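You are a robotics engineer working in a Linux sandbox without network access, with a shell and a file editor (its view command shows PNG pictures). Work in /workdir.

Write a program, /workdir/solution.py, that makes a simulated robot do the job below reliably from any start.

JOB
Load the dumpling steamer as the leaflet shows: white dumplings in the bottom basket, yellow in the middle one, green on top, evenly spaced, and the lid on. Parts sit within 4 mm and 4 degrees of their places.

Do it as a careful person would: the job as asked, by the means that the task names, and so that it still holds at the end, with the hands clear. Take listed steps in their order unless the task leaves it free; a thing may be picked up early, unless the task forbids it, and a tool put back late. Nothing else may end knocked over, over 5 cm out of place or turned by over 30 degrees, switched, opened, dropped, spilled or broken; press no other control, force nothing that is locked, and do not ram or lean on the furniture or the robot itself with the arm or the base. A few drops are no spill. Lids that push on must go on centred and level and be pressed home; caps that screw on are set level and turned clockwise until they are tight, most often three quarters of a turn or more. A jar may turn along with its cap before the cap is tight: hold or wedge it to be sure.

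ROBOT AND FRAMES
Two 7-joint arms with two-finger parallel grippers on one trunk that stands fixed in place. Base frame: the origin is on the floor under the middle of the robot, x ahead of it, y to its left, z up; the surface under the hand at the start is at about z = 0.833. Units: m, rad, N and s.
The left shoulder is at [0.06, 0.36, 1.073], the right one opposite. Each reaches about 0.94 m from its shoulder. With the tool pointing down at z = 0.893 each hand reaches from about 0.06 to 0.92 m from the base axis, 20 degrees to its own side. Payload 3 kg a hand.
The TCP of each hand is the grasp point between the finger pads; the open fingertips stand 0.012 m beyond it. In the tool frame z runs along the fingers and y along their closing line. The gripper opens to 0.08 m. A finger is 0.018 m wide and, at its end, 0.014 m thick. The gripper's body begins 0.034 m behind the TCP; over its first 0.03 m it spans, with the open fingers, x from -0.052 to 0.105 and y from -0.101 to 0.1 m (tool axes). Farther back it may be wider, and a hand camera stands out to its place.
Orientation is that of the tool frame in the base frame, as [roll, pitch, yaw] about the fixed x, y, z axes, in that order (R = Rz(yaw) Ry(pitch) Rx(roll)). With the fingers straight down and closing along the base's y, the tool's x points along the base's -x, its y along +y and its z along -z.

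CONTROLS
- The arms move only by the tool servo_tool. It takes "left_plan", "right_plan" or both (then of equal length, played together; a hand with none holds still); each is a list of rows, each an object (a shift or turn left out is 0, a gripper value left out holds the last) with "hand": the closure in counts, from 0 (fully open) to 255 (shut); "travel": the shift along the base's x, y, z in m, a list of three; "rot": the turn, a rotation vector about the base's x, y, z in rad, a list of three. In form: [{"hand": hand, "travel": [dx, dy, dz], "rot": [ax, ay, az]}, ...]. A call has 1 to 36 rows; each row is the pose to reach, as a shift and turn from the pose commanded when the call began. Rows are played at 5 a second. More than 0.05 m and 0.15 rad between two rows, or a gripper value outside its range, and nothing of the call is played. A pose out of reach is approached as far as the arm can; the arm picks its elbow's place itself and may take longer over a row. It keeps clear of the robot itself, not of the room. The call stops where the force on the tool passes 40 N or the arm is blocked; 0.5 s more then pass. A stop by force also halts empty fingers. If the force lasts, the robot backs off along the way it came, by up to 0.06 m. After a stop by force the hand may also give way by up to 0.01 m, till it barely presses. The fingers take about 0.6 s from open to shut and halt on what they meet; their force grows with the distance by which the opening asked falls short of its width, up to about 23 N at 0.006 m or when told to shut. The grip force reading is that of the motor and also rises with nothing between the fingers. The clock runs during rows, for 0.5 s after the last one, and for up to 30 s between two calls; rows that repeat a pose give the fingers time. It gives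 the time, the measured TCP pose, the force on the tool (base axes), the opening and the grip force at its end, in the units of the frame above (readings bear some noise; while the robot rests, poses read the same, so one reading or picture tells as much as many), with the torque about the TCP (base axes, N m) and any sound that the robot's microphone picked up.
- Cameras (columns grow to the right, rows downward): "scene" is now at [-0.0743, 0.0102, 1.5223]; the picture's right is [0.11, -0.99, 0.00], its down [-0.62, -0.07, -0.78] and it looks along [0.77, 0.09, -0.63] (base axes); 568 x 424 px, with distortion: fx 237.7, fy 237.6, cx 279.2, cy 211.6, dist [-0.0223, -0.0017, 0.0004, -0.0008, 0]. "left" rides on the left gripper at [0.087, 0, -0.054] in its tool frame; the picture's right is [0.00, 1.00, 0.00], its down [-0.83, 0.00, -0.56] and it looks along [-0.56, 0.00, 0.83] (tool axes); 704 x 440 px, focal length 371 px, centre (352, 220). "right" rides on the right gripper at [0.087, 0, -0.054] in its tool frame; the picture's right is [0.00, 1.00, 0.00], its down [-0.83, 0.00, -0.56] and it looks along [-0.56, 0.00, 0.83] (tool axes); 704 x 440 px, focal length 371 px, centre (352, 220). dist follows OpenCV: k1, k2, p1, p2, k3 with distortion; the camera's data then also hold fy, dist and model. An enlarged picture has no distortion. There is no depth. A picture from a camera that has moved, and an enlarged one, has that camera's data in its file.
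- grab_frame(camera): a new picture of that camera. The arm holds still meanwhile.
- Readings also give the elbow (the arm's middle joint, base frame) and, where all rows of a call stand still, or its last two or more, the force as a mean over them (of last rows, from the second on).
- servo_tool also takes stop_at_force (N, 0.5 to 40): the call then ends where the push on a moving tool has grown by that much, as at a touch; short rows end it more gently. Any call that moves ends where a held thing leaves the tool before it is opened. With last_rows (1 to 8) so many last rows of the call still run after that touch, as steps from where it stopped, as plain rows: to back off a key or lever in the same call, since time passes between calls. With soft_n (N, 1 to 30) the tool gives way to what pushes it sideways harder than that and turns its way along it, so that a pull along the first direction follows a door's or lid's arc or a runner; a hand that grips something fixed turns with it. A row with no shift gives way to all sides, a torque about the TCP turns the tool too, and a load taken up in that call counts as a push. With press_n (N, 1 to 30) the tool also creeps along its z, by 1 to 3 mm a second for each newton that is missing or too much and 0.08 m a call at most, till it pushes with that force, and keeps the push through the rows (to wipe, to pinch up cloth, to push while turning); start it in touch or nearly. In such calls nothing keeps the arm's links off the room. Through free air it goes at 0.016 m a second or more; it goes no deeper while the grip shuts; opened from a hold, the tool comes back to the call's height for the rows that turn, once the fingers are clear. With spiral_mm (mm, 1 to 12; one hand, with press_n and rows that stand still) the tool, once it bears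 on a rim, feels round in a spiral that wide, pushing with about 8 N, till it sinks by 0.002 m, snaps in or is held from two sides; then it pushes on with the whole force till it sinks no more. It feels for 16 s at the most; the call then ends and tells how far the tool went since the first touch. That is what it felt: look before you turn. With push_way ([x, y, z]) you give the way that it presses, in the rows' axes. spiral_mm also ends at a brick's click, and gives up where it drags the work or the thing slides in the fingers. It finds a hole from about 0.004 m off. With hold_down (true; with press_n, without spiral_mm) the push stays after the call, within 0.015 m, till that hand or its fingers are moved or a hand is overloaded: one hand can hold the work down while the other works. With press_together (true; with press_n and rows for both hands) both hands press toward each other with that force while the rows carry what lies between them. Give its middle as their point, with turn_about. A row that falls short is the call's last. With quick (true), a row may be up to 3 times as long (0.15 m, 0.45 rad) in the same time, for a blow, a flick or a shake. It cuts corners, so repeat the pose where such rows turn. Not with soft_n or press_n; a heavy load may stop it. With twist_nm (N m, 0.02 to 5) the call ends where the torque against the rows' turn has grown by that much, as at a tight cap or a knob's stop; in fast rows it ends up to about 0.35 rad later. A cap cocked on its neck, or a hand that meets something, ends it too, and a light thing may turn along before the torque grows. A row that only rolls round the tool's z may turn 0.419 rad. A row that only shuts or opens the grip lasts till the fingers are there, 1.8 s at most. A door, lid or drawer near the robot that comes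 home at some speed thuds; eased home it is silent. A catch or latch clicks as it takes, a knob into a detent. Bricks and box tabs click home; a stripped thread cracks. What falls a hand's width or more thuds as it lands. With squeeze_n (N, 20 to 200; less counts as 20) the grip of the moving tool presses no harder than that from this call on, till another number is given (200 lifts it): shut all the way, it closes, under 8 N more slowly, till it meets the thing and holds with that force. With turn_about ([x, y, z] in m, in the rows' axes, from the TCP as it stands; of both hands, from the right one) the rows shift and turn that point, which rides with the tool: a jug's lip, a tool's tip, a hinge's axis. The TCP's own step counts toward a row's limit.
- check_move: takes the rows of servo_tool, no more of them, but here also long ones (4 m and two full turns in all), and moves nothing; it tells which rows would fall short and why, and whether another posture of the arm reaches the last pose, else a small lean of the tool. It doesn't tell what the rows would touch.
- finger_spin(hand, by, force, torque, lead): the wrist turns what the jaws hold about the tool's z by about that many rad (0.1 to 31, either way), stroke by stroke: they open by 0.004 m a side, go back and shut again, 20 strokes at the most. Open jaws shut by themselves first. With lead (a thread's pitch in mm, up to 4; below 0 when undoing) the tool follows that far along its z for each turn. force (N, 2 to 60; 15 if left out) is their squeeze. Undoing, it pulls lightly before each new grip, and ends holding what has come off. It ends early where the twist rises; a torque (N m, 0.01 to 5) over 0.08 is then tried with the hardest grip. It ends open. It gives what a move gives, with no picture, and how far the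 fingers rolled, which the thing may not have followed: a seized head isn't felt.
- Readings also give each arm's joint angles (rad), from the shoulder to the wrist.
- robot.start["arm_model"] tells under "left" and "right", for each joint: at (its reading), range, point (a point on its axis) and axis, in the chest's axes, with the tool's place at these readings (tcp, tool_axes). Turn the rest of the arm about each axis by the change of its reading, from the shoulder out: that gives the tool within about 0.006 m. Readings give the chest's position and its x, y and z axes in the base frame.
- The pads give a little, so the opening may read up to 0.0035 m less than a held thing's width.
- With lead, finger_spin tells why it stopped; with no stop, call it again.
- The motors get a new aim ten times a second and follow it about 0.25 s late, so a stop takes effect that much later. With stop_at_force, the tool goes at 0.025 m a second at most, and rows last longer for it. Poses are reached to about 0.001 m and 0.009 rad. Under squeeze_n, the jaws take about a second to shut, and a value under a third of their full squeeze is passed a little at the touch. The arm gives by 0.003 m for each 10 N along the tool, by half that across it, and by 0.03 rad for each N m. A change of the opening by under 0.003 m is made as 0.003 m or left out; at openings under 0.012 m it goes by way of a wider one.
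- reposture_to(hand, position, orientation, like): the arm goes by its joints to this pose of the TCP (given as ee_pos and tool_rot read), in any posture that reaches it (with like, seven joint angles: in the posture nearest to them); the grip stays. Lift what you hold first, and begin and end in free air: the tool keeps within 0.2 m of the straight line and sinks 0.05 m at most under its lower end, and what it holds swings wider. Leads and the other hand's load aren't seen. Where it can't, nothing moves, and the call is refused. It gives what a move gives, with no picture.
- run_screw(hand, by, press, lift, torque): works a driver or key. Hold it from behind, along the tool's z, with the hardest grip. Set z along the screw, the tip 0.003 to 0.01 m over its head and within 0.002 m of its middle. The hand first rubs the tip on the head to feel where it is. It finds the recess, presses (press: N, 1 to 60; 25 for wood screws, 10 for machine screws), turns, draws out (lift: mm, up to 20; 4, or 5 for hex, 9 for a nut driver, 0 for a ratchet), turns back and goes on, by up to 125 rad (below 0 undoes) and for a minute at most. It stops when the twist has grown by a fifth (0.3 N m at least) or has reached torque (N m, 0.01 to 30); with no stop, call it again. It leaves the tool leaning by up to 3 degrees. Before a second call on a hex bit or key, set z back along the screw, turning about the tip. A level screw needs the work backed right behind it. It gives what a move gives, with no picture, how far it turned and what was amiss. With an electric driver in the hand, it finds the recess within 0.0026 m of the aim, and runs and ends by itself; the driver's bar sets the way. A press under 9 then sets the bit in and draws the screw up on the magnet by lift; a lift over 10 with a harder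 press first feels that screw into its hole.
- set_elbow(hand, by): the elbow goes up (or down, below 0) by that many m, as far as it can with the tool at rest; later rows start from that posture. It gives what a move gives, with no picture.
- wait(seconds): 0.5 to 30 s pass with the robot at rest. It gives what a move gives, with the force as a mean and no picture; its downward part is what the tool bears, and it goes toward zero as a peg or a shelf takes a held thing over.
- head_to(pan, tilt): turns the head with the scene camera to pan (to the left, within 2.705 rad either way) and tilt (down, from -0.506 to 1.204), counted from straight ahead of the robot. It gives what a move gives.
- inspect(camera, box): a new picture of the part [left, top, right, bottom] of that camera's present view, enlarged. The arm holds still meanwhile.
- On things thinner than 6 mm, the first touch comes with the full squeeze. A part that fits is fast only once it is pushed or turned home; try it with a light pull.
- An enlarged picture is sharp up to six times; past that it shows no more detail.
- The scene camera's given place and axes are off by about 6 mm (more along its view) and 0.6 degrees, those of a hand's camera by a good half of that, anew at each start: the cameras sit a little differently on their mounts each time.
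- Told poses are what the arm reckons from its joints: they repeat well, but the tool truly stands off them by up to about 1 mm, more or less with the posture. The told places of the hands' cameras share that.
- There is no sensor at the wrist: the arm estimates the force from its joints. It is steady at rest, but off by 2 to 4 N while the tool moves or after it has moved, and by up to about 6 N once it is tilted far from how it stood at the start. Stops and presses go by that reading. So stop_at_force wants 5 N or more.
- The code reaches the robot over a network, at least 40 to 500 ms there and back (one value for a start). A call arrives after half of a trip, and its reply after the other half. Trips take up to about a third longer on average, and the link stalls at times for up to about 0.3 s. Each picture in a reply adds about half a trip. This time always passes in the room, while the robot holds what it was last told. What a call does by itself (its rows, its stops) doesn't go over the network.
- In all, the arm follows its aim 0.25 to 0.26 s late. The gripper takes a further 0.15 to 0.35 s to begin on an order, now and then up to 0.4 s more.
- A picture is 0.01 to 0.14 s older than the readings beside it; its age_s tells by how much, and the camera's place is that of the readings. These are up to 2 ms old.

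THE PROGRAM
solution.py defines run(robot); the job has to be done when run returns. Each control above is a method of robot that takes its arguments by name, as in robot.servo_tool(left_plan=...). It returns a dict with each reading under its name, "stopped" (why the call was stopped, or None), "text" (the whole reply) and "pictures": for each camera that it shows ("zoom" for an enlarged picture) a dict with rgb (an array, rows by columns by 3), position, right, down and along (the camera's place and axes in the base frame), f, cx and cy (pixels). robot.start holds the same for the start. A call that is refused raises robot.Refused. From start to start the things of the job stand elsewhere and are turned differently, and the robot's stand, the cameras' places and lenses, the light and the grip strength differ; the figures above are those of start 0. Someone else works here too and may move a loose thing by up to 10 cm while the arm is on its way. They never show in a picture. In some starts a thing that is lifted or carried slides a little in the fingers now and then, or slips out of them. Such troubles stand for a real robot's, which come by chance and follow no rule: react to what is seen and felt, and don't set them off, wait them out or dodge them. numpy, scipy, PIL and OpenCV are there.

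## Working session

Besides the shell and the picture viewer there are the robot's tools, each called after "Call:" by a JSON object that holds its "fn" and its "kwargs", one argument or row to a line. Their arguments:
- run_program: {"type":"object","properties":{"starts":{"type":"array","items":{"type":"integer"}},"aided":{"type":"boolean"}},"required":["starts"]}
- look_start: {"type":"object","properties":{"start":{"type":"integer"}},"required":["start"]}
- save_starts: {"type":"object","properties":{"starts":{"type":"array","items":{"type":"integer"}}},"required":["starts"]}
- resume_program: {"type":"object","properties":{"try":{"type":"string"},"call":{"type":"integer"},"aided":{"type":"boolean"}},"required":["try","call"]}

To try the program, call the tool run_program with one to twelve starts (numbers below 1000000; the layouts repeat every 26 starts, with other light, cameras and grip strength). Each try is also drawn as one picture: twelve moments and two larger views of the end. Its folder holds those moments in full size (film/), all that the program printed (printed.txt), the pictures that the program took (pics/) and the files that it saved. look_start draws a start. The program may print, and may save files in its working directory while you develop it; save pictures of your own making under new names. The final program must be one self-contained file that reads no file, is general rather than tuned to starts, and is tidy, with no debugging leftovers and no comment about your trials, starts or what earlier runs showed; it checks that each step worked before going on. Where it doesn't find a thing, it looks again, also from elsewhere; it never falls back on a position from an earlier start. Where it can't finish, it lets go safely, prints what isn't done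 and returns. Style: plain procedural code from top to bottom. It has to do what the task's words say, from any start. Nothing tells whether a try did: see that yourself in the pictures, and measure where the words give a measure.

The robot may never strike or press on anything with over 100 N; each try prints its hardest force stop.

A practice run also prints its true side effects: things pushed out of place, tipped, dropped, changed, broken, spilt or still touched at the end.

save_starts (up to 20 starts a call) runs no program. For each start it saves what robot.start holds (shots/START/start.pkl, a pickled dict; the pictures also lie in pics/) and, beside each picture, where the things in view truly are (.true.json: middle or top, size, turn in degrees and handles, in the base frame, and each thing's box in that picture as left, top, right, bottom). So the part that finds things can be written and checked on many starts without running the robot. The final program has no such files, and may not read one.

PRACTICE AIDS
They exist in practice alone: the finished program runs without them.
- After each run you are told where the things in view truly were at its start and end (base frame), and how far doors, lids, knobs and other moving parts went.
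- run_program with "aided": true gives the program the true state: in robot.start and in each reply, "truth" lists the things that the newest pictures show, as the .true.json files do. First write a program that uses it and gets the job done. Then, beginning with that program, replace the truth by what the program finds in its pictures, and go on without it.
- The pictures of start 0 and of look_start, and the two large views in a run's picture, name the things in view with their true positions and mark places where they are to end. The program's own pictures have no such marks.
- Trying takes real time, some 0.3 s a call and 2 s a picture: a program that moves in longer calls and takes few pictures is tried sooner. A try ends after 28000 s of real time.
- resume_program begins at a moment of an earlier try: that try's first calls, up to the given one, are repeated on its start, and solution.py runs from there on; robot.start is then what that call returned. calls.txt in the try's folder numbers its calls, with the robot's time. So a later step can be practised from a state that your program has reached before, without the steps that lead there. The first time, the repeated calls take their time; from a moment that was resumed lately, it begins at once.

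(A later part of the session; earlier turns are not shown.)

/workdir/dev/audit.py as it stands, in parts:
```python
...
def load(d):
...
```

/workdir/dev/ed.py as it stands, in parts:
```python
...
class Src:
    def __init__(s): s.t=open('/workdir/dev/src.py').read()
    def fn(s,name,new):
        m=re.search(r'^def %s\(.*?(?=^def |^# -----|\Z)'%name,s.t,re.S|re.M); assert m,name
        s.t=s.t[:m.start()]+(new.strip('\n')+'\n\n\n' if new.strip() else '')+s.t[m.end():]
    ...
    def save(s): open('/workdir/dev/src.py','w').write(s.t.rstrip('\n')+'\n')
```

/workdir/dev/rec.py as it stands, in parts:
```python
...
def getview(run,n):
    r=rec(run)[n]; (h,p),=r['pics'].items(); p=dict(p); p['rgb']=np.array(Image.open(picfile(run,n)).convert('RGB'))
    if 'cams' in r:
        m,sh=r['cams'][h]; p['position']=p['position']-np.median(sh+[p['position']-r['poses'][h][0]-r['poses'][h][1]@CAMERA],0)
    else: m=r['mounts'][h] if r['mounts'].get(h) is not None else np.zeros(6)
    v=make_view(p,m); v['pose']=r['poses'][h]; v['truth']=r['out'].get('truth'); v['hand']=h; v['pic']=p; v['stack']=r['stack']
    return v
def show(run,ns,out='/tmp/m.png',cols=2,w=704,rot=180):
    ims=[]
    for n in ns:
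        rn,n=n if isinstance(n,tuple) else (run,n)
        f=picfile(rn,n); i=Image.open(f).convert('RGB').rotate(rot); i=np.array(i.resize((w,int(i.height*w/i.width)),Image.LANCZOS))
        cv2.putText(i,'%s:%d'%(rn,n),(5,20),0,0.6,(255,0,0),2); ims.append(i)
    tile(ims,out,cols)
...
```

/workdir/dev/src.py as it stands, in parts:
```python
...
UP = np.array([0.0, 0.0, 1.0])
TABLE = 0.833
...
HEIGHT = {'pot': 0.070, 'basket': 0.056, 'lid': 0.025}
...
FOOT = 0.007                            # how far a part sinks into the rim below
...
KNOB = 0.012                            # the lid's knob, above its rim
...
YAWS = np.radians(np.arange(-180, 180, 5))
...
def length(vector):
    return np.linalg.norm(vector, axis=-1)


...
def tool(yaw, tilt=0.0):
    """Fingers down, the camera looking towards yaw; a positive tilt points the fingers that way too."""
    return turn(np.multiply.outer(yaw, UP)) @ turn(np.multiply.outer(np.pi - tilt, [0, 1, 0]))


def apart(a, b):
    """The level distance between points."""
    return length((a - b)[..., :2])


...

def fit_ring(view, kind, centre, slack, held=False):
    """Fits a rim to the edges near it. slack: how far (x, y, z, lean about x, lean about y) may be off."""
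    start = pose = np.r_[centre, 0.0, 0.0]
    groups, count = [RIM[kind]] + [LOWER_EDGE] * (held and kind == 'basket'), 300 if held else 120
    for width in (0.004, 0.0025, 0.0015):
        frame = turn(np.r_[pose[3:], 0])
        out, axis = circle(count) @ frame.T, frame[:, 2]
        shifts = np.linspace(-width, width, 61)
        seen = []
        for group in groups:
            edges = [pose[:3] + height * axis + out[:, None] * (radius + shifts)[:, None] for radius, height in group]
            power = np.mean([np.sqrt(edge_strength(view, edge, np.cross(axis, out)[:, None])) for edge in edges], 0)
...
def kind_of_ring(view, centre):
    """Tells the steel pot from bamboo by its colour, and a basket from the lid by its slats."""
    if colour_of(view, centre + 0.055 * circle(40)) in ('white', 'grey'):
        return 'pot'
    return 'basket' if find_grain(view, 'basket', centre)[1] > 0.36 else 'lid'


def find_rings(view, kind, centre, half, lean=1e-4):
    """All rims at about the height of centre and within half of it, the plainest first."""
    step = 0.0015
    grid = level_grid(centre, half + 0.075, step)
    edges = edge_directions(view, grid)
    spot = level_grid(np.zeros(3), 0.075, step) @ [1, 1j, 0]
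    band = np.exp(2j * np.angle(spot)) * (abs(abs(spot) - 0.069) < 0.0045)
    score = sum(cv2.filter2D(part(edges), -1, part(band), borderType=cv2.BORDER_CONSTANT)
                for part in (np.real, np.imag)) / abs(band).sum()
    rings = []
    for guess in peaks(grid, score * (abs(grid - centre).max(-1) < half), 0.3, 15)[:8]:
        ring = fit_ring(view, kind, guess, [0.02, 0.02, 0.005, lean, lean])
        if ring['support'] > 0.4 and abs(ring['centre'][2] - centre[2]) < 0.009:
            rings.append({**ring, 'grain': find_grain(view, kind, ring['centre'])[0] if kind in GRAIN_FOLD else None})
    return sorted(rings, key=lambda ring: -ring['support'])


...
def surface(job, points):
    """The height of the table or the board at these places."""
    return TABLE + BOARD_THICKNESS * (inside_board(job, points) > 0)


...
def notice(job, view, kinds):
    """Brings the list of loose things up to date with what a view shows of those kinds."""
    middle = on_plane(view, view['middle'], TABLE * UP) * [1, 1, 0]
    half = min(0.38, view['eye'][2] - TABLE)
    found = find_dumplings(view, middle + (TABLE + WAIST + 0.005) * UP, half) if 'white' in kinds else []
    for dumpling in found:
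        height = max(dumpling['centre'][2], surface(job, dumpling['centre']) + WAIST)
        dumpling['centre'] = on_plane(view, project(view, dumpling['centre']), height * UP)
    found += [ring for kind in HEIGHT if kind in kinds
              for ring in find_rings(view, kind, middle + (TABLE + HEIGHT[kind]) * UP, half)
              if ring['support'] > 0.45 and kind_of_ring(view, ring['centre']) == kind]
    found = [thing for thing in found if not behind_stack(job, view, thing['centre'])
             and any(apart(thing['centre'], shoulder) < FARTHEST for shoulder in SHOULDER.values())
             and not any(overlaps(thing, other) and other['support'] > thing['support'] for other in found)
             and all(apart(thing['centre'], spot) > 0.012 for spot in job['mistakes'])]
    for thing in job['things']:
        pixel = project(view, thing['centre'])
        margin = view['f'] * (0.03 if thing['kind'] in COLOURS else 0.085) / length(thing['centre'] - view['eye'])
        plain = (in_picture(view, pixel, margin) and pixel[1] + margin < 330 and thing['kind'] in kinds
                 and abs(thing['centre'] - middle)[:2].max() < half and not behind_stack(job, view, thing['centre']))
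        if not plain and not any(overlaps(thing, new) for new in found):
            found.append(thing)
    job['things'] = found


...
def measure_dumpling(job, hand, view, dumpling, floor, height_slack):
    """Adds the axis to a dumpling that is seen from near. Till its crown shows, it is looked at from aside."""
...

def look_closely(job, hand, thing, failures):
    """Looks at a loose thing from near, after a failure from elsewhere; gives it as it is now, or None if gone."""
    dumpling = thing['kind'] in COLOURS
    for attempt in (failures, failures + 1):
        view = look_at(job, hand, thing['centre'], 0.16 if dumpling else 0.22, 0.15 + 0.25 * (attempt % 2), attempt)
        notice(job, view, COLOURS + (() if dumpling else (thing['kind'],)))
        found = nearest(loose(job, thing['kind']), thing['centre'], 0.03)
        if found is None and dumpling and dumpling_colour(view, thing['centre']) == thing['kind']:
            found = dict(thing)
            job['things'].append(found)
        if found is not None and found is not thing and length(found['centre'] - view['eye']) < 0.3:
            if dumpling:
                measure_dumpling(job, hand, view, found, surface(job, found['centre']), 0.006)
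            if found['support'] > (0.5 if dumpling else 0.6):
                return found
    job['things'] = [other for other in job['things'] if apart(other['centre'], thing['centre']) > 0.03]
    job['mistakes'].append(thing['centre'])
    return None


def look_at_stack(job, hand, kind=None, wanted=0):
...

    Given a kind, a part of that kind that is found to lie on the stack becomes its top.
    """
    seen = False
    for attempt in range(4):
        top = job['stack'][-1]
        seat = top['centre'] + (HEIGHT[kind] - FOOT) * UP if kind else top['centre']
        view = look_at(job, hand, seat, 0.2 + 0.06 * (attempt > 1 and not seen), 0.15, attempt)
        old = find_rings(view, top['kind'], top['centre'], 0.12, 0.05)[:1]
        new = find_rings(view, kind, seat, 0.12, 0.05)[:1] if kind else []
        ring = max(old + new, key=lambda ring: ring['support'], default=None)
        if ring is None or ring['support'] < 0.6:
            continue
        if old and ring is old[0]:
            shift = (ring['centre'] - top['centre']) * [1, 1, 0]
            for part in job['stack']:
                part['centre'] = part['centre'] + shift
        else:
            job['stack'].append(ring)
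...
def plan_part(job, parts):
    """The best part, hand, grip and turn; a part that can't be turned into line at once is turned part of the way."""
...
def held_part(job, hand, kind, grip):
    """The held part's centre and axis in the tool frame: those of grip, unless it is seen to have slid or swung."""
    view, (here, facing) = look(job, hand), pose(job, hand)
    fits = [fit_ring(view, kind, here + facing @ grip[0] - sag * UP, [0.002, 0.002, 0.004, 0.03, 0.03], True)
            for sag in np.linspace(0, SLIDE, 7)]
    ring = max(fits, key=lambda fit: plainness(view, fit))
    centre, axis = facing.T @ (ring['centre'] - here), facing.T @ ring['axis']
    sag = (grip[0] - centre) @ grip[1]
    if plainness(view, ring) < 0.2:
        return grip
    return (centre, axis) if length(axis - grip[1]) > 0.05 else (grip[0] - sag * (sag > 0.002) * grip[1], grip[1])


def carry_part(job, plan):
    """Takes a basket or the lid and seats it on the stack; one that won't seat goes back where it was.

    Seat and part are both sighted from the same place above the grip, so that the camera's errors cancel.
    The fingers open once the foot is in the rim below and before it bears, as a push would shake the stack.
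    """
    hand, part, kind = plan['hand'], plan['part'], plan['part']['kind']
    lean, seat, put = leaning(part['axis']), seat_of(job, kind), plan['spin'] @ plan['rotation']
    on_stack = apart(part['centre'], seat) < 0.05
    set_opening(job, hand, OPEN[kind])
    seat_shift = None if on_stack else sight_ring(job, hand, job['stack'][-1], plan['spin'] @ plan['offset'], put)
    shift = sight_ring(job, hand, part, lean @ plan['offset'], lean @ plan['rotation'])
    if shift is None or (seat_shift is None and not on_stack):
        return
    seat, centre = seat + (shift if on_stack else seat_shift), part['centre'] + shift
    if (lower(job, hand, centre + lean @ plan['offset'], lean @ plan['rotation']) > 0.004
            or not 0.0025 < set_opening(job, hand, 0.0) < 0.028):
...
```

```bash
cd /workdir && cat > /tmp/moved.py <<'E'
import glob,pickle,numpy as np,os
n=0
for d in sorted(glob.glob('/workdir/runs/0*_start*')):
    if not os.path.exists(d+'/rec.pkl') or d.split('/')[-1][:3] in ('037','040'): continue
    try: R=pickle.load(open(d+'/rec.pkl','rb'))
    except Exception: continue
    last={}; any_=False; out=[]
    for r in R:
        for t in r['out'].get('truth') or []:
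            any_=True
            k=t.get('id',t['name']); c=np.array(t['centre'])
            if k in last:
                p,m=last[k]; dist=np.linalg.norm((c-p)[:2])
                if dist>0.012 and abs(c[2]-p[2])<0.003 and (c[2]<0.87): out.append('%s %d-%d %s->%s'%(t['name'][:14],m,r['n'],p[:2],c[:2]))
            last[k]=(c,r['n'])
    n+=any_
    if out: print(d.split('/')[-1],len(R),out[:3])
print(n)
E
python /tmp/moved.py 2>&1 | cut -c1-260 | tail -60
```

```text
017_start3 447 ['white dumpling 1-1 [0.628 0.012]->[ 0.686 -0.061]', 'bamboo basket 1-1 [0.665 0.33 ]->[0.84 0.33]', 'yellow dumplin 1-1 [ 0.621 -0.053]->[ 0.679 -0.126]']
018_start11 391 ['white dumpling 1-1 [ 0.615 -0.193]->[ 0.676 -0.263]', 'bamboo basket 1-1 [0.665 0.13 ]->[0.84 0.13]', 'yellow dumplin 1-1 [ 0.61  -0.259]->[ 0.671 -0.329]']
018_start15 392 ['white dumpling 1-1 [ 0.617 -0.059]->[ 0.683 -0.124]', 'white dumpling 1-1 [ 0.683 -0.124]->[ 0.75  -0.189]', 'bamboo basket 1-1 [0.665 0.23 ]->[0.84 0.23]']
018_start2 392 ['white dumpling 1-1 [ 0.614 -0.12 ]->[ 0.679 -0.187]', 'white dumpling 1-1 [ 0.679 -0.187]->[ 0.743 -0.255]', 'bamboo basket 1-1 [0.665 0.18 ]->[0.84 0.18]']
018_start25 391 ['white dumpling 1-1 [ 0.642 -0.166]->[ 0.71 -0.23]', 'white dumpling 1-1 [ 0.71 -0.23]->[ 0.778 -0.294]', 'bamboo basket 1-1 [0.665 0.18 ]->[0.84 0.18]']
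018_start6 391 ['white dumpling 1-1 [ 0.676 -0.174]->[ 0.738 -0.244]', 'white dumpling 1-1 [ 0.738 -0.244]->[ 0.816 -0.33 ]', 'bamboo basket 1-1 [0.665 0.13 ]->[0.867 0.13 ]']
018_start8 376 ['white dumpling 1-1 [ 0.632 -0.162]->[ 0.688 -0.237]', 'white dumpling 1-1 [ 0.688 -0.237]->[ 0.743 -0.312]', 'bamboo basket 1-1 [0.665 0.18 ]->[0.84 0.18]']
019_start0 85 ['white dumpling 1-1 [ 0.666 -0.122]->[ 0.732 -0.188]', 'bamboo basket 1-1 [0.665 0.23 ]->[0.84 0.23]', 'yellow dumplin 1-1 [ 0.6   -0.122]->[ 0.666 -0.188]']
019_start12 80 ['white dumpling 1-1 [ 0.591 -0.071]->[ 0.678 -0.147]', 'white dumpling 1-1 [ 0.678 -0.147]->[ 0.747 -0.21 ]', 'bamboo basket 1-1 [0.665 0.23 ]->[0.84 0.23]']
019_start13 84 ['white dumpling 1-1 [ 0.693 -0.162]->[ 0.722 -0.25 ]', 'white dumpling 1-1 [ 0.722 -0.25 ]->[ 0.751 -0.339]', 'bamboo basket 1-1 [0.665 0.18 ]->[0.84 0.18]']
019_start3 69 ['white dumpling 1-1 [0.628 0.012]->[ 0.686 -0.061]', 'bamboo basket 1-1 [0.665 0.33 ]->[0.84 0.33]', 'yellow dumplin 1-1 [ 0.621 -0.053]->[ 0.679 -0.126]']
019_start5 67 ['white dumpling 1-1 [0.612 0.01 ]->[ 0.686 -0.048]', 'white dumpling 1-1 [ 0.686 -0.048]->[ 0.76  -0.105]', 'bamboo basket 1-1 [0.665 0.33 ]->[0.84 0.33]']
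019_start7 67 ['white dumpling 1-1 [ 0.611 -0.135]->[ 0.677 -0.201]', 'white dumpling 1-1 [ 0.677 -0.201]->[ 0.763 -0.291]', 'bamboo basket 1-1 [0.665 0.18 ]->[0.84 0.18]']
021_start0 240 ['white dumpling 1-1 [ 0.666 -0.122]->[ 0.732 -0.188]', 'bamboo basket 1-1 [0.665 0.23 ]->[0.84 0.23]', 'yellow dumplin 1-1 [ 0.6   -0.122]->[ 0.666 -0.188]']
021_start12 256 ['white dumpling 1-1 [ 0.591 -0.071]->[ 0.678 -0.147]', 'white dumpling 1-1 [ 0.678 -0.147]->[ 0.747 -0.21 ]', 'bamboo basket 1-1 [0.665 0.23 ]->[0.84 0.23]']
021_start5 240 ['white dumpling 1-1 [0.612 0.01 ]->[ 0.686 -0.048]', 'white dumpling 1-1 [ 0.686 -0.048]->[ 0.76  -0.105]', 'bamboo basket 1-1 [0.665 0.33 ]->[0.84 0.33]']
022_start0 575 ['white dumpling 1-1 [ 0.666 -0.122]->[ 0.732 -0.188]', 'bamboo basket 1-1 [0.665 0.23 ]->[0.84 0.23]', 'yellow dumplin 1-1 [ 0.6   -0.122]->[ 0.666 -0.188]']
022_start12 531 ['white dumpling 1-1 [ 0.591 -0.071]->[ 0.678 -0.147]', 'white dumpling 1-1 [ 0.678 -0.147]->[ 0.747 -0.21 ]', 'bamboo basket 1-1 [0.665 0.23 ]->[0.84 0.23]']
022_start5 593 ['white dumpling 1-1 [0.612 0.01 ]->[ 0.686 -0.048]', 'white dumpling 1-1 [ 0.686 -0.048]->[ 0.76  -0.105]', 'bamboo basket 1-1 [0.665 0.33 ]->[0.84 0.33]']
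024_start10 406 ['white dumpling 1-1 [ 0.615 -0.062]->[ 0.675 -0.134]', 'white dumpling 1-1 [ 0.675 -0.134]->[ 0.735 -0.206]', 'bamboo basket 1-1 [0.665 0.23 ]->[0.84 0.23]']
024_start14 432 ['bamboo basket 1-1 [0.665 0.23 ]->[0.84 0.23]', 'yellow dumplin 1-1 [ 0.62  -0.137]->[ 0.68  -0.208]', 'yellow dumplin 1-1 [ 0.68  -0.208]->[ 0.757 -0.082]']
024_start15 439 ['white dumpling 1-1 [ 0.617 -0.059]->[ 0.683 -0.124]', 'white dumpling 1-1 [ 0.683 -0.124]->[ 0.75  -0.189]', 'bamboo basket 1-1 [0.665 0.23 ]->[0.84 0.23]']
024_start17 401 ['white dumpling 1-1 [ 0.59  -0.156]->[ 0.673 -0.237]', 'bamboo basket 1-1 [0.665 0.18 ]->[0.859 0.183]', 'yellow dumplin 1-1 [ 0.598 -0.245]->[ 0.67  -0.303]']
024_start19 581 ['white dumpling 1-1 [ 0.733 -0.146]->[ 0.798 -0.213]', 'bamboo basket 1-1 [0.715 0.28 ]->[0.89 0.28]', 'yellow dumplin 1-1 [ 0.667 -0.145]->[ 0.732 -0.212]']
024_start22 462 ['white dumpling 1-1 [ 0.684 -0.186]->[ 0.741 -0.26 ]', 'bamboo basket 1-1 [0.665 0.23 ]->[0.84 0.23]', 'yellow dumplin 1-1 [ 0.618 -0.178]->[ 0.675 -0.252]']
024_start24 397 ['bamboo basket 1-1 [0.665 0.13 ]->[0.84 0.13]', 'yellow dumplin 1-1 [ 0.625 -0.269]->[ 0.683 -0.342]', 'yellow dumplin 1-1 [ 0.683 -0.342]->[ 0.763 -0.217]']
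024_start4 453 ['white dumpling 1-1 [ 0.701 -0.048]->[ 0.767 -0.114]', 'bamboo basket 1-1 [0.665 0.33 ]->[0.862 0.335]', 'yellow dumplin 1-1 [ 0.624 -0.045]->[ 0.701 -0.114]']
024_start8 420 ['white dumpling 1-1 [ 0.632 -0.162]->[ 0.688 -0.237]', 'white dumpling 1-1 [ 0.688 -0.237]->[ 0.743 -0.312]', 'bamboo basket 1-1 [0.665 0.18 ]->[0.84 0.18]']
024_start9 432 ['white dumpling 1-1 [ 0.631 -0.068]->[ 0.683 -0.146]', 'white dumpling 1-1 [ 0.683 -0.146]->[ 0.735 -0.223]', 'bamboo basket 1-1 [0.651 0.253]->[0.872 0.236]']
025_start26 421 ['white dumpling 1-1 [ 0.666 -0.121]->[ 0.732 -0.187]', 'bamboo basket 1-1 [0.665 0.23 ]->[0.84 0.23]', 'yellow dumplin 1-1 [ 0.6   -0.121]->[ 0.666 -0.187]']
025_start27 456 ['bamboo basket 1-1 [0.66  0.176]->[0.84 0.18]', 'yellow dumplin 1-1 [ 0.685 -0.193]->[ 0.748 -0.262]', 'yellow dumplin 1-1 [ 0.748 -0.262]->[ 0.82  -0.133]']
025_start28 401 ['white dumpling 1-1 [ 0.614 -0.12 ]->[ 0.679 -0.187]', 'white dumpling 1-1 [ 0.679 -0.187]->[ 0.743 -0.255]', 'bamboo basket 1-1 [0.665 0.18 ]->[0.84 0.18]']
025_start29 452 ['white dumpling 1-1 [0.628 0.012]->[ 0.686 -0.061]', 'bamboo basket 1-1 [0.665 0.33 ]->[0.84 0.33]', 'yellow dumplin 1-1 [ 0.621 -0.053]->[ 0.679 -0.126]']
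025_start31 416 ['white dumpling 1-1 [0.612 0.01 ]->[ 0.686 -0.047]', 'white dumpling 1-1 [ 0.686 -0.047]->[ 0.76  -0.105]', 'bamboo basket 1-1 [0.665 0.33 ]->[0.84 0.33]']
025_start32 522 ['white dumpling 1-1 [ 0.676 -0.175]->[ 0.738 -0.244]', 'white dumpling 1-1 [ 0.738 -0.244]->[ 0.816 -0.33 ]', 'bamboo basket 1-1 [0.665 0.13 ]->[0.867 0.129]']
025_start33 415 ['white dumpling 1-1 [ 0.611 -0.135]->[ 0.677 -0.2  ]', 'white dumpling 1-1 [ 0.677 -0.2  ]->[ 0.763 -0.291]', 'bamboo basket 1-1 [0.665 0.18 ]->[0.84 0.18]']
025_start37 401 ['white dumpling 1-1 [ 0.615 -0.193]->[ 0.676 -0.263]', 'bamboo basket 1-1 [0.665 0.13 ]->[0.84 0.13]', 'yellow dumplin 1-1 [ 0.61  -0.258]->[ 0.671 -0.329]']
025_start38 418 ['white dumpling 1-1 [ 0.591 -0.071]->[ 0.678 -0.147]', 'white dumpling 1-1 [ 0.678 -0.147]->[ 0.747 -0.21 ]', 'bamboo basket 1-1 [0.665 0.23 ]->[0.84 0.23]']
025_start39 545 ['white dumpling 1-1 [ 0.693 -0.162]->[ 0.722 -0.251]', 'white dumpling 1-1 [ 0.722 -0.251]->[ 0.751 -0.34 ]', 'bamboo basket 1-1 [0.665 0.18 ]->[0.84 0.18]']
025_start42 318 ['white dumpling 1-1 [ 0.641 -0.025]->[ 0.698 -0.099]', 'bamboo basket 1-1 [0.665 0.28 ]->[0.84 0.28]', 'yellow dumplin 1-1 [ 0.633 -0.091]->[ 0.69  -0.164]']
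025_start44 431 ['white dumpling 1-1 [ 0.636 -0.073]->[ 0.701 -0.14 ]', 'bamboo basket 1-1 [0.665 0.23 ]->[0.84 0.23]', 'yellow dumplin 1-1 [ 0.635 -0.139]->[ 0.701 -0.206]']
032_start26 404 ['white dumpling 1-1 [ 0.666 -0.121]->[ 0.732 -0.187]', 'bamboo basket 1-1 [0.665 0.23 ]->[0.84 0.23]', 'yellow dumplin 1-1 [ 0.6   -0.121]->[ 0.666 -0.187]']
032_start32 416 ['white dumpling 1-1 [ 0.676 -0.175]->[ 0.738 -0.244]', 'white dumpling 1-1 [ 0.738 -0.244]->[ 0.816 -0.33 ]', 'bamboo basket 1-1 [0.665 0.13 ]->[0.867 0.129]']
032_start39 497 ['white dumpling 1-1 [ 0.693 -0.162]->[ 0.722 -0.251]', 'white dumpling 1-1 [ 0.722 -0.251]->[ 0.751 -0.34 ]', 'bamboo basket 1-1 [0.665 0.18 ]->[0.84 0.18]']
032_start42 458 ['white dumpling 1-1 [ 0.641 -0.025]->[ 0.698 -0.099]', 'bamboo basket 1-1 [0.665 0.28 ]->[0.84 0.28]', 'yellow dumplin 1-1 [ 0.633 -0.091]->[ 0.69  -0.164]']
032_start46 470 ['white dumpling 1-1 [ 0.612 -0.111]->[ 0.691 -0.162]', 'white dumpling 1-1 [ 0.691 -0.162]->[ 0.769 -0.212]', 'bamboo basket 1-1 [0.665 0.23 ]->[0.84 0.23]']
032_start47 427 ['white dumpling 1-1 [ 0.606 -0.061]->[ 0.676 -0.135]', 'white dumpling 1-1 [ 0.676 -0.135]->[ 0.738 -0.205]', 'bamboo basket 1-1 [0.665 0.23 ]->[0.84 0.23]']
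032_start49 456 ['white dumpling 1-1 [ 0.622 -0.064]->[ 0.679 -0.138]', 'white dumpling 1-1 [ 0.679 -0.138]->[ 0.735 -0.212]', 'bamboo basket 1-1 [0.665 0.23 ]->[0.84 0.23]']
032_start51 424 ['white dumpling 1-1 [ 0.642 -0.166]->[ 0.71 -0.23]', 'white dumpling 1-1 [ 0.71 -0.23]->[ 0.778 -0.294]', 'bamboo basket 1-1 [0.665 0.18 ]->[0.84 0.18]']
036_start106 400 ['white dumpling 1-1 [ 0.614 -0.12 ]->[ 0.679 -0.187]', 'white dumpling 1-1 [ 0.679 -0.187]->[ 0.743 -0.255]', 'bamboo basket 1-1 [0.665 0.18 ]->[0.84 0.18]']
036_start108 431 ['white dumpling 1-1 [ 0.701 -0.048]->[ 0.767 -0.114]', 'bamboo basket 1-1 [0.665 0.33 ]->[0.862 0.335]', 'yellow dumplin 1-1 [ 0.624 -0.045]->[ 0.701 -0.114]']
036_start129 405 ['white dumpling 1-1 [ 0.642 -0.166]->[ 0.71 -0.23]', 'white dumpling 1-1 [ 0.71 -0.23]->[ 0.778 -0.294]', 'bamboo basket 1-1 [0.665 0.18 ]->[0.84 0.18]']
036_start132 414 ['white dumpling 1-1 [ 0.614 -0.12 ]->[ 0.679 -0.187]', 'white dumpling 1-1 [ 0.679 -0.187]->[ 0.743 -0.255]', 'bamboo basket 1-1 [0.665 0.18 ]->[0.84 0.18]']
036_start133 429 ['white dumpling 1-1 [0.628 0.012]->[ 0.686 -0.061]', 'bamboo basket 1-1 [0.665 0.33 ]->[0.84 0.33]', 'yellow dumplin 1-1 [ 0.621 -0.054]->[ 0.679 -0.127]']
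036_start141 402 ['white dumpling 1-1 [ 0.615 -0.193]->[ 0.676 -0.263]', 'bamboo basket 1-1 [0.665 0.13 ]->[0.84 0.13]', 'yellow dumplin 1-1 [ 0.61  -0.258]->[ 0.671 -0.329]']
036_start154 398 ['bamboo basket 1-1 [0.665 0.13 ]->[0.84 0.13]', 'yellow dumplin 1-1 [ 0.625 -0.27 ]->[ 0.683 -0.342]', 'yellow dumplin 1-1 [ 0.683 -0.342]->[ 0.763 -0.218]']
036_start159 467 ['white dumpling 1-1 [0.628 0.012]->[ 0.686 -0.061]', 'bamboo basket 1-1 [0.665 0.33 ]->[0.84 0.33]', 'yellow dumplin 1-1 [ 0.621 -0.054]->[ 0.679 -0.127]']
036_start26 426 ['white dumpling 1-1 [ 0.666 -0.121]->[ 0.732 -0.187]', 'bamboo basket 1-1 [0.665 0.23 ]->[0.84 0.23]', 'yellow dumplin 1-1 [ 0.6   -0.121]->[ 0.666 -0.187]']
036_start39 436 ['white dumpling 1-1 [ 0.693 -0.162]->[ 0.722 -0.251]', 'white dumpling 1-1 [ 0.722 -0.251]->[ 0.751 -0.34 ]', 'bamboo basket 1-1 [0.665 0.18 ]->[0.84 0.18]']
65
```

```bash
cd /workdir && cat > /tmp/moved.py <<'E'
import glob,pickle,numpy as np,os
n=0
for d in sorted(glob.glob('/workdir/runs/0*_start*')):
    if not os.path.exists(d+'/rec.pkl') or d.split('/')[-1][:3] in ('037','040'): continue
    try: R=pickle.load(open(d+'/rec.pkl','rb'))
    except Exception: continue
    seen={}; out=[]
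    for r in R:
        for t in r['out'].get('truth') or []:
            k=t['name']; c=np.array(t['centre'])
            if c[2]>0.87 or 'board' in k: continue
            L=seen.setdefault(k,[])
            if not any(np.linalg.norm((c-p)[:2])<0.012 for p in L):
                L.append(c)
                if len(L)>(3 if 'dumpl' in k or 'basket' in k else 1): out.append('%s@%d'%(k.replace('bamboo ','')[:6],r['n']))
    n+=bool(seen)
    if out: print(d.split('/')[-1][:12],' '.join(out[:4]),end=' | ')
print(n)
E
python /tmp/moved.py 2>&1 | cut -c1-2500
```

```text
016_start0 yellow@300 yellow@301 yellow@302 | 017_start11 yellow@205 yellow@207 | 018_start11 yellow@339 yellow@355 yellow@371 green @371 | 018_start15 white @340 green @356 white @372 white @388 | 018_start2 white @339 yellow@355 yellow@372 green @388 | 018_start25 white @339 green @355 white @371 white @371 | 018_start6 white @339 yellow@355 green @387 | 018_start8 white @161 white @164 yellow@340 yellow@356 | 019_start0 yellow@14 green @24 yellow@25 green @25 | 019_start12 white @14 white @24 yellow@24 yellow@25 | 019_start13 green @14 yellow@24 yellow@25 yellow@34 | 019_start3 green @14 yellow@24 green @24 yellow@25 | 019_start5 white @14 yellow@24 yellow@25 green @27 | 019_start7 white @14 white @15 white @24 yellow@24 | 021_start0 white @84 white @141 white @199 | 021_start12 white @101 white @157 white @215 | 021_start5 white @83 white @140 white @197 | 022_start0 white @102 white @103 white @204 yellow@204 | 022_start12 white @83 white @84 white @186 | 022_start5 white @84 white @85 white @122 white @216 | 024_start14 green @364 | 024_start19 white @136 yellow@294 green @512 | 024_start22 yellow@254 green @395 | 024_start4 white @137 | 024_start9 green @365 | 025_start27 basket@276 green @388 | 025_start28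 yellow@120 | 025_start29 basket@48 basket@49 | 025_start31 green @345 | 025_start33 yellow@188 yellow@189 yellow@190 | 025_start38 yellow@183 yellow@184 | 025_start39 white @139 white @225 | 025_start44 yellow@253 | 032_start32 green @69 | 032_start39 white @110 white @149 | 032_start42 lid@417 | 032_start46 green @381 lid@432 | 032_start49 green @389 | 036_start108 white @138 | 036_start132 yellow@184 | 036_start159 white @140 | 036_start26 basket@47 | 036_start39 green @150 | 65
```

```bash
cd /workdir && cat dev/ed.py && python - <<'E'
import sys; sys.path.insert(0,'dev')
s=open('dev/src.py').read()
def rep(a,b):
    global s
    assert s.count(a)==1,(s.count(a),a); s=s.replace(a,b)
rep('''def fit_ring(view, kind, centre, slack, held=False):
    """Fits a rim to the edges near it. slack: how far (x, y, z, lean about x, lean about y) may be off."""
    start = pose = np.r_[centre, 0.0, 0.0]
''','''def fit_ring(view, kind, centre, slack, axis=UP, held=False):
    """Fits a rim to the edges near it. slack: how far (x, y, z, lean about x, lean about y) may be off."""
    start = pose = np.r_[centre, np.cross(UP, axis)[:2]]
''')
rep("[0.002, 0.002, 0.004, 0.03, 0.03], True)","[0.002, 0.002, 0.004, 0.03, 0.03], held=True)")
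rep("[0.02, 0.02, 0.005, lean, lean])\n    there","[0.02, 0.02, 0.005, lean, lean], ring['axis'])\n    there")
rep('''                measure_dumpling(job, hand, view, found, surface(job, found['centre']), 0.006)
''','''                measure_dumpling(job, hand, view, found, surface(job, found['centre']), 0.006)
            else:
                measure_lean(view, found)
''')
rep('''def look_closely(job''','''def measure_lean(view, ring):
    """Gives a ring that is seen from near its lean, if it fits better so, as when it lies on the board's edge."""
    fit = fit_ring(view, ring['kind'], ring['centre'], [0.02, 0.02, 0.005, 0.05, 0.05])
    if fit['axis'][2] < np.cos(0.035) and fit['support'] > ring['support']:
        ring.update(fit)


def look_closely(job''')
rep('''        old = find_rings(view, top['kind'], top['centre'], 0.12, 0.05)[:1]
        new = find_rings(view, kind, seat, 0.12, 0.05)[:1] if kind else []
''','''        old = [ring for ring in find_rings(view, top['kind'], top['centre'], 0.12, 0.05)
               if apart(ring['centre'], top['centre']) < 0.01 or kind_of_ring(view, ring['centre']) == top['kind']]
        new = [ring for rise in (0.0, FOOT) if kind for ring in find_rings(view, kind, seat + rise * UP, 0.12, 0.05)]
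''')
rep("on_stack = apart(part['centre'], seat) < 0.05","on_stack = apart(part['centre'], seat) < 0.12")
rep("middle + (TABLE + HEIGHT[kind]) * UP, half)","middle + (TABLE + HEIGHT[kind] + 0.002) * UP, half)")
open('dev/src.py','w').write(s)
E
cat > /tmp/t1.py <<'E'
import sys; sys.path.insert(0,'/workdir/dev')
from rec import *
import re
for n in (65,79,90,97):
    v=getview('040_1',n); pot=np.array([0.76,0.014,0.903])
    print(n,v['eye'])
    for k,c in (('pot',pot),('basket',pot+0.049*UP),('basket',pot+0.056*UP)):
        print('   ',k,c[2],[(r['centre'],round(r['support'],2),round(np.degrees(np.arccos(r['axis'][2])),1),kind_of_ring(v,r['centre'])) for r in find_rings(v,k,c,0.12,0.05)])
show('040_1',[65,79],w=600)
E
OMP_NUM_THREADS=1 python /tmp/t1.py
```

```text
import re
class Src:
    def __init__(s): s.t=open('/workdir/dev/src.py').read()
    def fn(s,name,new):
        m=re.search(r'^def %s\(.*?(?=^def |^# -----|\Z)'%name,s.t,re.S|re.M); assert m,name
        s.t=s.t[:m.start()]+(new.strip('\n')+'\n\n\n' if new.strip() else '')+s.t[m.end():]
    def rep(s,a,b):
        assert s.t.count(a)==1,(s.t.count(a),a); s.t=s.t.replace(a,b)
    def save(s): open('/workdir/dev/src.py','w').write(s.t.rstrip('\n')+'\n')
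65 [ 0.7372 -0.0139  1.1389]
    pot 0.903 [(array([0.7604, 0.0147, 0.9039]), np.float64(0.6), np.float64(2.9), 'basket'), (array([0.7278, 0.0566, 0.9054]), np.float64(0.57), np.float64(5.0), 'basket')]
    basket 0.9520000000000001 [(array([0.7222, 0.0535, 0.9527]), np.float64(0.65), np.float64(4.6), 'basket'), (array([0.7333, 0.0323, 0.9526]), np.float64(0.42), np.float64(4.0), 'basket')]
    basket 0.9590000000000001 [(array([0.7271, 0.0514, 0.9587]), np.float64(0.9), np.float64(0.2), 'basket')]
79 [0.7095 0.0241 1.139 ]
    pot 0.903 [(array([0.756 , 0.0146, 0.9009]), np.float64(0.42), np.float64(1.1), 'basket')]
    basket 0.9520000000000001 [(array([0.723 , 0.0566, 0.954 ]), np.float64(0.62), np.float64(7.7), 'basket')]
    basket 0.9590000000000001 [(array([0.7272, 0.0515, 0.9589]), np.float64(1.0), np.float64(0.2), 'basket')]
90 [0.7103 0.0241 1.1386]
    pot 0.903 [(array([0.7552, 0.014 , 0.9017]), np.float64(0.44), np.float64(2.1), 'basket')]
    basket 0.9520000000000001 [(array([0.7227, 0.056 , 0.9538]), np.float64(0.63), np.float64(7.8), 'basket')]
    basket 0.9590000000000001 [(array([0.7274, 0.0512, 0.9588]), np.float64(1.0), np.float64(0.4), 'basket')]
97 [0.7153 0.0398 1.1415]
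    pot 0.903 [(array([0.7301, 0.0532, 0.9042]), np.float64(0.5), np.float64(1.9), 'basket')]
    basket 0.9520000000000001 [(array([0.732 , 0.0593, 0.9554]), np.float64(0.62), np.float64(11.4), 'basket')]
    basket 0.9590000000000001 [(array([0.7271, 0.0518, 0.9588]), np.float64(0.83), np.float64(0.2), 'basket')]
```

View /tmp/m.png

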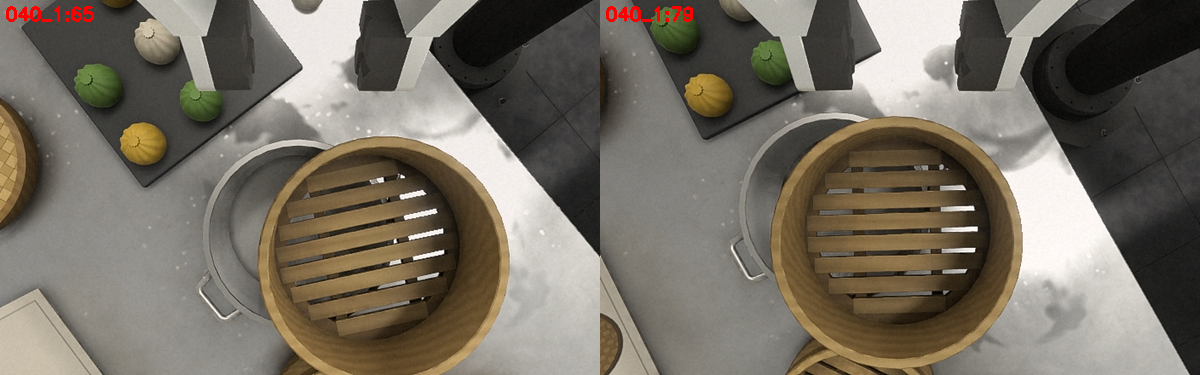

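```bash
cd /workdir && cat > /tmp/t2.py <<'E'
import sys; sys.path.insert(0,'/workdir/dev')
from rec import *
def mk(pot,n):
    st=[{'kind':'pot','centre':np.r_[pot,0.903],'axis':UP,'grain':0.0}]+[{'kind':'basket','centre':np.r_[pot,0.952+0.049*k],'axis':UP,'grain':0.0} for k in range(n)]
    return {'stack':st,'things':[],'inside':[],'board':None,'handles':0.0,'load':None}
def grips(T):
    def f(part):
        yaws, tilts = (a.ravel() for a in np.meshgrid(YAWS, np.radians(T)))
        rotations = tool(yaws, tilts)
        return KNOB * UP - 0.0065 * rotations[..., 2], rotations, np.where(tilts>0.4,3*tilts,tilts / 3)
    return f
for pot,lid in (((0.76,0.165),(0.903,-0.102)),((0.76,0.015),(0.885,-0.212)),((0.76,-0.035),(0.94,-0.32)),((0.81,0.115),(0.94,-0.126)),((0.76,0.065),(0.895,-0.257))):
    pot,lid=np.array(pot),np.array(lid); u=(lid-pot)/length(lid-pot)
    for T in ([-50,-44,-37,-30,-20,0,20],[-50,-44,-37,-30,-20,0,20,30,37,44],[-64,-57,-50,-44,-37,-30,-20,0,20,30,37,44]):
        src.part_grips=grips(T); line=''
        for d in (0.147,0.155,0.165,0.175,0.185,0.2):
            job=mk(pot,3); part={'kind':'lid','centre':np.r_[pot+d*u,0.858],'axis':UP,'grain':0.4}; job['things']=[part]
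            p=plan_part(job,[part])
            line+=('%s y%4d t%3d'%(p['hand'][0],np.degrees(np.arctan2(-p['rotation'][0,1],p['rotation'][1,1])),np.degrees(np.arcsin(-p['rotation'][2,0]))) if p else '     -      ')+' | '
        print(pot,len(T),line)
E
OMP_NUM_THREADS=1 python /tmp/t2.py
```

```text
[0.76  0.165] 7      -       | l y-135 t-49 | l y-140 t-49 | r y-145 t-49 | r y-145 t-49 | r y-150 t-44 | 
[0.76  0.165] 10 r y  59 t 36 | l y-135 t-49 | l y-140 t-49 | r y-145 t-49 | r y-145 t-49 | r y-150 t-44 | 
[0.76  0.165] 12 l y-135 t-57 | l y-135 t-57 | l y-140 t-57 | r y-145 t-57 | r y-145 t-49 | r y-150 t-44 | 
[0.76  0.015] 7      -       |      -       |      -       | r y  45 t 20 | r y  40 t 20 | r y  14 t 20 | 
[0.76  0.015] 10 r y  59 t 36 | r y  55 t 36 | r y  50 t 36 | r y  45 t 20 | r y  40 t 20 | r y  14 t 20 | 
[0.76  0.015] 12 r y  59 t 36 | r y  55 t 36 | r y  50 t 36 | r y  45 t 20 | r y  40 t 20 | r y  14 t 20 | 
[ 0.76  -0.035] 7      -       |      -       |      -       |      -       | r y  29 t 20 | r y  34 t 20 | 
[ 0.76  -0.035] 10 r y  59 t 36 | r y  55 t 44 | r y  50 t 44 | r y  50 t 36 | r y  29 t 20 | r y  34 t 20 | 
[ 0.76  -0.035] 12 r y  59 t 36 | r y  55 t 44 | r y  50 t 44 | r y  50 t 36 | r y  29 t 20 | r y  34 t 20 | 
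[0.81  0.115] 7      -       |      -       |      -       | r y-150 t-49 | r y-150 t-49 | r y-155 t-49 | 
[0.81  0.115] 10 r y  59 t 44 | r y  55 t 44 | r y  50 t 44 | r y-150 t-49 | r y-150 t-49 | r y-155 t-49 | 
[0.81  0.115] 12 r y  59 t 44 | r y  55 t 44 | r y  50 t 44 | r y-150 t-57 | r y-150 t-49 | r y-155 t-49 | 
[0.76  0.065] 7 r y  65 t 20 | r y  59 t 20 | r y  55 t 20 | r y  50 t 20 | r y  45 t 20 | r y  40 t 20 | 
[0.76  0.065] 10 r y  65 t 20 | r y  59 t 20 | r y  55 t 20 | r y  50 t 20 | r y  45 t 20 | r y  40 t 20 | 
[0.76  0.065] 12 r y  65 t 20 | r y  59 t 20 | r y  55 t 20 | r y  50 t 20 | r y  45 t 20 | r y  40 t 20 | 
```

```bash
cd /workdir && python - <<'E'
import sys; sys.path.insert(0,'dev')
from ed import Src
s=Src()
s.fn('part_grips','''
def part_grips(part):
    """The grips on a basket's wall or the lid's knob, in the part's frame, each with a cost for its tilt.

    The lid's last grips hold the camera too low to watch it; they are for a lid that lies hard by the stack.
    """
    if part['kind'] == 'basket':
        yaws, tilts, sides = (a.ravel() for a in np.meshgrid(YAWS, np.radians([0, -7, 7, -14, 14]), [-1, 1]))
        rotations = tool(yaws, tilts)
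        offsets = 0.069 * sides[:, None] * rotations[..., 1] - 0.018 * UP - 0.004 * rotations[..., 2]
        return offsets, rotations, 0.01 * abs(tilts)
    yaws, tilts = (a.ravel() for a in np.meshgrid(YAWS, np.radians([-50, -44, -37, -30, -20, 0, 20, 30, 37, 44])))
    rotations = tool(yaws, tilts)
    return KNOB * UP - 0.0065 * rotations[..., 2], rotations, np.where(tilts > 0.4, 0.15, 0.0033) * abs(tilts)
''')
s.rep("offsets, rotations, tilts = part_grips(part)","offsets, rotations, costs = part_grips(part)")
s.rep("- 0.01 * abs(tilts[usable]) -","- costs[usable] -")
s.save()
E
cat dev/wrap.py; grep -h "plan_part PLAN.*<lid" runs/036_*/log.txt runs/032_*/log.txt | cut -c1-170 | awk 'NR%3==0' | head -20
```

```text
# ================= debug wrapper
import pickle as _pk, time as _time, traceback as _tb
_D = {'n': 0, 'stack': [], 'rec': [], 'truth': None, 't': 0.0, 'job': None, 'f': None}
np.set_printoptions(precision=4, suppress=True, linewidth=220)
def _log(*a):
    _D['f'].write('%3d %6.1f %s%s\n' % (_D['n'], _D['t'], '  ' * len(_D['stack']), ' '.join(str(x) for x in a))); _D['f'].flush()
class _Proxy:
    def __init__(s, r): s.r = r; s.start = r.start; s.Refused = r.Refused
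    def __getattr__(s, name):
        def call(**kw):
            _D['n'] += 1
            out = getattr(s.r, name)(**kw)
            _D['t'] = out.get('time_s', _D['t'])
            if 'truth' in out and name == 'grab_frame': _D['truth'] = out['truth']
            job = _D['job']
            _D['rec'].append({'n': _D['n'], 'name': name, 'stack': list(_D['stack']), 'kw': kw, 'out': {k: v for k, v in out.items() if k != 'pictures'},
                              'pics': {c: {k: v for k, v in p.items() if k != 'rgb'} for c, p in out.get('pictures', {}).items()},
                              'cams': {h: (c['mount'].copy(), list(c['shifts'])) for h, c in job['cameras'].items()} if job else {}, 'poses': {h: pose(job, h) for h in SIDE} if job else {}})
            if name in ('servo_tool', 'wait'):
                h = 'left' if 'left_plan' in kw else 'right' if 'right_plan' in kw else _D.get('h', 'left'); _D['h'] = h
                R = Rotation.from_euler('xyz', out[h + '_tool_rot']).as_matrix()
                _log('.', name[:5], h, len(kw.get(h + '_plan', [])), np.array(out[h + '_ee_pos']), _desc(R), 'open %.1f ff %.1f' % (out[h + '_opening'] * 1e3, out[h + '_finger_force']),
                     'F', np.round(out[h + '_wrist_force'], 1), ('STOP ' + out['stopped'][:60]) if out['stopped'] else '', 'SHORT' if 'short' in out['text'] else '',
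                     [l for l in out['text'].split('\n') if 'sound' in l or 'heard' in l] or '')
            else: _log('.', name, kw)
            return out
        return call
def _desc(R): return '%.0f/%.0f' % (np.degrees(np.arctan2(-R[0, 1], R[1, 1])), np.degrees(np.arcsin(-R[2, 0])))
def _tr(t):
    T = [x for x in _D['truth'] or [] if t['kind'] in x['name'] and apart(np.array(x['centre']), t['centre']) < 0.03]
    if not T: return ''
    off = 0.005 if t['kind'] in COLOURS else 0
    x = min(T, key=lambda x: length(np.array(x['centre']) - t['centre'] - (0.005 if off else -0.025) * UP))
    z = x['centre'][2] - 0.005 if off else x['foot_top_z'][1] - (0.017 if t['kind'] == 'lid' else 0)
    return ' [err %s yaw %s tilt %s]' % (np.round((t['centre'] - np.r_[x['centre'][:2], z]) * 1e3, 1), x['yaw'], x['tilt'])
def _s(x):
    if isinstance(x, dict) and 'kind' in x:
        return '<%s %s lean %.1f sup %.2f%s%s>%s' % (x['kind'], x['centre'], np.degrees(np.arccos(min(1, x.get('axis', UP)[2]))), x.get('support', -1),
            ' grain %.1f' % np.degrees(x['grain']) if x.get('grain') is not None else '', ' crown %.2f' % x['crown'] if 'crown' in x else '', _tr(x))
    if isinstance(x, dict) and 'pick' in x: return 'PLAN %s %s pick %s put %s depth %.4f merit %.4f target %s final %s' % (x['hand'], _s(x['dumpling']), _desc(x['pick']), _desc(x['put']), x['depth'], x.get('merit', 0), x['target'], x['final'])
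    if isinstance(x, dict) and 'spin' in x: return 'PLAN %s %s pick %s put %s' % (x['hand'], _s(x['part']), _desc(x['rotation']), _desc(x['spin'] @ x['rotation']))
    if isinstance(x, dict) and 'rgb' in x: return 'view'
    if isinstance(x, dict) and 'robot' in x: return ''
    if isinstance(x, (list, tuple)): return '(' + ', '.join(_s(y) for y in x) + ')' if len(x) < 4 else '[%d]' % len(x)
    if isinstance(x, np.ndarray) and x.shape == (3, 3): return _desc(x)
    if isinstance(x, float): return '%.4f' % x
    return str(x)
def _wrap(name, quiet=False):
    f = globals()[name]
    def g(*a, **k):
        if a and isinstance(a[0], dict) and 'robot' in a[0] and _D['job'] is None: _D['job'] = a[0]
        if not quiet: _log('>', name, *[_s(x) for x in a if not name.startswith('plan')])
        _D['stack'].append(name); t0 = _time.process_time()
        try: r = f(*a, **k)
        finally: _D['stack'].pop()
        if not quiet or quiet == 1 or r is False: _log('<', name, _s(r), 'cpu %.1f' % (_time.process_time() - t0))
        job = _D['job']
        if name == 'look_at_stack':
            for t in job['stack'][-1:] + job['inside']: _log('      =', _s(t), ('off %.1f' % (1e3 * apart(places(job), t['centre']).min())) if t['kind'] in COLOURS else '')
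        if name == 'survey':
            _log('      =', ' '.join('%s(%.3f,%.3f)' % (t['kind'][:3], *t['centre'][:2]) for t in job['things']), job['board'])
        if name == 'find_pot': _log('      =', [_s(t) for t in job['stack']], np.degrees(job['handles'] or 0))
        if name in ('calibrate', 'level_camera'): _log('      =', job['cameras'][a[1]]['mount'] * 1e3)
        if name in ('fill_basket', 'stack_part'):
            T = [t for t in _D['truth'] or [] if 'board' not in t['name'] and apart(np.array(t['centre']), job['stack'][0]['centre']) < 0.07]
            _log('      TRUTH', [(t['name'][:9], t['centre'], t['yaw'], t['tilt']) for t in T])
        return r
    globals()[name] = g
for _n in _LOUD.split():
    if _n in globals(): _wrap(_n)
for _n in _RESULT.split():
    if _n in globals(): _wrap(_n, 1)
for _n in 'move travel'.split(): _wrap(_n, 2)
_run = run
def run(robot):
    _D['f'] = open('log.txt', 'w')
    try: _run(_Proxy(robot))
    except Exception: _log(_tb.format_exc()); print(_tb.format_exc()[-600:])
    _pk.dump(_D['rec'], open('rec.pkl', 'wb'))
    print('calls', _D['n'], 'time', _D['t'], 'cpu %.0f' % _time.process_time())
400  795.5   < plan_part PLAN right <lid [ 0.8814 -0.0604  0.8586] lean 0.0 sup 0.90 grain 0.6> [err [-2.6  0.6 -0.4] yaw -89.0 tilt 0] pick -160/-37 put -160/-37 cpu 0.0
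379  685.5   < plan_part PLAN right <lid [ 0.9186 -0.286   0.8581] lean 0.0 sup 1.00 grain -11.7> [err [-0.4 -0.  -0.9] yaw 168.0 tilt 0] pick 155/-30 put 166/-30 cpu 0.0
399  738.4   < plan_part PLAN right <lid [ 0.9457 -0.1563  0.859 ] lean 0.0 sup 0.70 grain 10.0> [err [-3.3 -0.3  0. ] yaw -62.0 tilt 0] pick -170/-50 put 180/-50 cpu 0.0
376  674.8   < plan_part PLAN right <lid [ 0.8988 -0.2662  0.8579] lean 0.0 sup 1.00 grain 33.1> [err [-0.2 -0.2 -1.1] yaw 123.0 tilt 0] pick 5/20 put 62/20 cpu 0.0
437  882.5   < plan_part PLAN right <lid [ 0.9462 -0.156   0.8596] lean 0.0 sup 0.72 grain 21.6> [err [-2.8  0.   0.6] yaw -62.0 tilt 0] pick -160/-50 put 178/-50 cpu 0.0
400  739.5   < plan_part PLAN right <lid [ 0.9119 -0.1757  0.858 ] lean 0.0 sup 1.00 grain -24.7> [err [-0.1 -0.7 -1. ] yaw 155.0 tilt 0] pick -175/-30 put -150/-30 cpu 0
416  868.2   < plan_part PLAN right <lid [0.7602 0.0136 1.0687] lean 0.1 sup 1.00 grain -2.3> [err [ 0.2 -0.4 -0.3] yaw 178.0 tilt 0] pick 25/20 put 28/20 cpu 0.0
387  699.5   < plan_part PLAN right <lid [ 0.973  -0.298   0.8606] lean 0.0 sup 0.69 grain 1.1> [err [-4.  -4.   1.6] yaw -89.0 tilt 0] pick -180/-50 put 179/-50 cpu 0.0
471  993.0   < plan_part PLAN right <lid [ 0.9462 -0.253   0.8587] lean 0.0 sup 1.00 grain 3.5> [err [ 0.2 -1.  -0.3] yaw -176.0 tilt 0] pick 170/-44 put 167/-44 cpu 0.0
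427  790.6   < plan_part PLAN right <lid [ 0.9015 -0.1179  0.8602] lean 0.0 sup 0.82 grain 22.9> [err [-2.5  2.1  1.2] yaw -157.0 tilt 0] pick -165/-37 put 172/-37 cpu 0.
421  767.0   < plan_part PLAN right <lid [ 0.9186 -0.2228  0.8578] lean 0.0 sup 1.00 grain 10.6> [err [ 0.6  1.2 -1.2] yaw 10.0 tilt 0] pick 175/-30 put 165/-30 cpu 0.0
396  756.9   < plan_part PLAN right <lid [ 0.9488 -0.1368  0.8581] lean 0.0 sup 0.77 grain 3.6> [err [-3.2 -0.8 -0.9] yaw 94.0 tilt 0] pick -170/-50 put -174/-50 cpu 0.0
430  785.9   < plan_part PLAN right <lid [ 0.898  -0.1818  0.8582] lean 0.0 sup 1.00 grain -5.4> [err [ 0.   1.2 -0.8] yaw -6.0 tilt 0] pick 160/-30 put 165/-30 cpu 0.0
```

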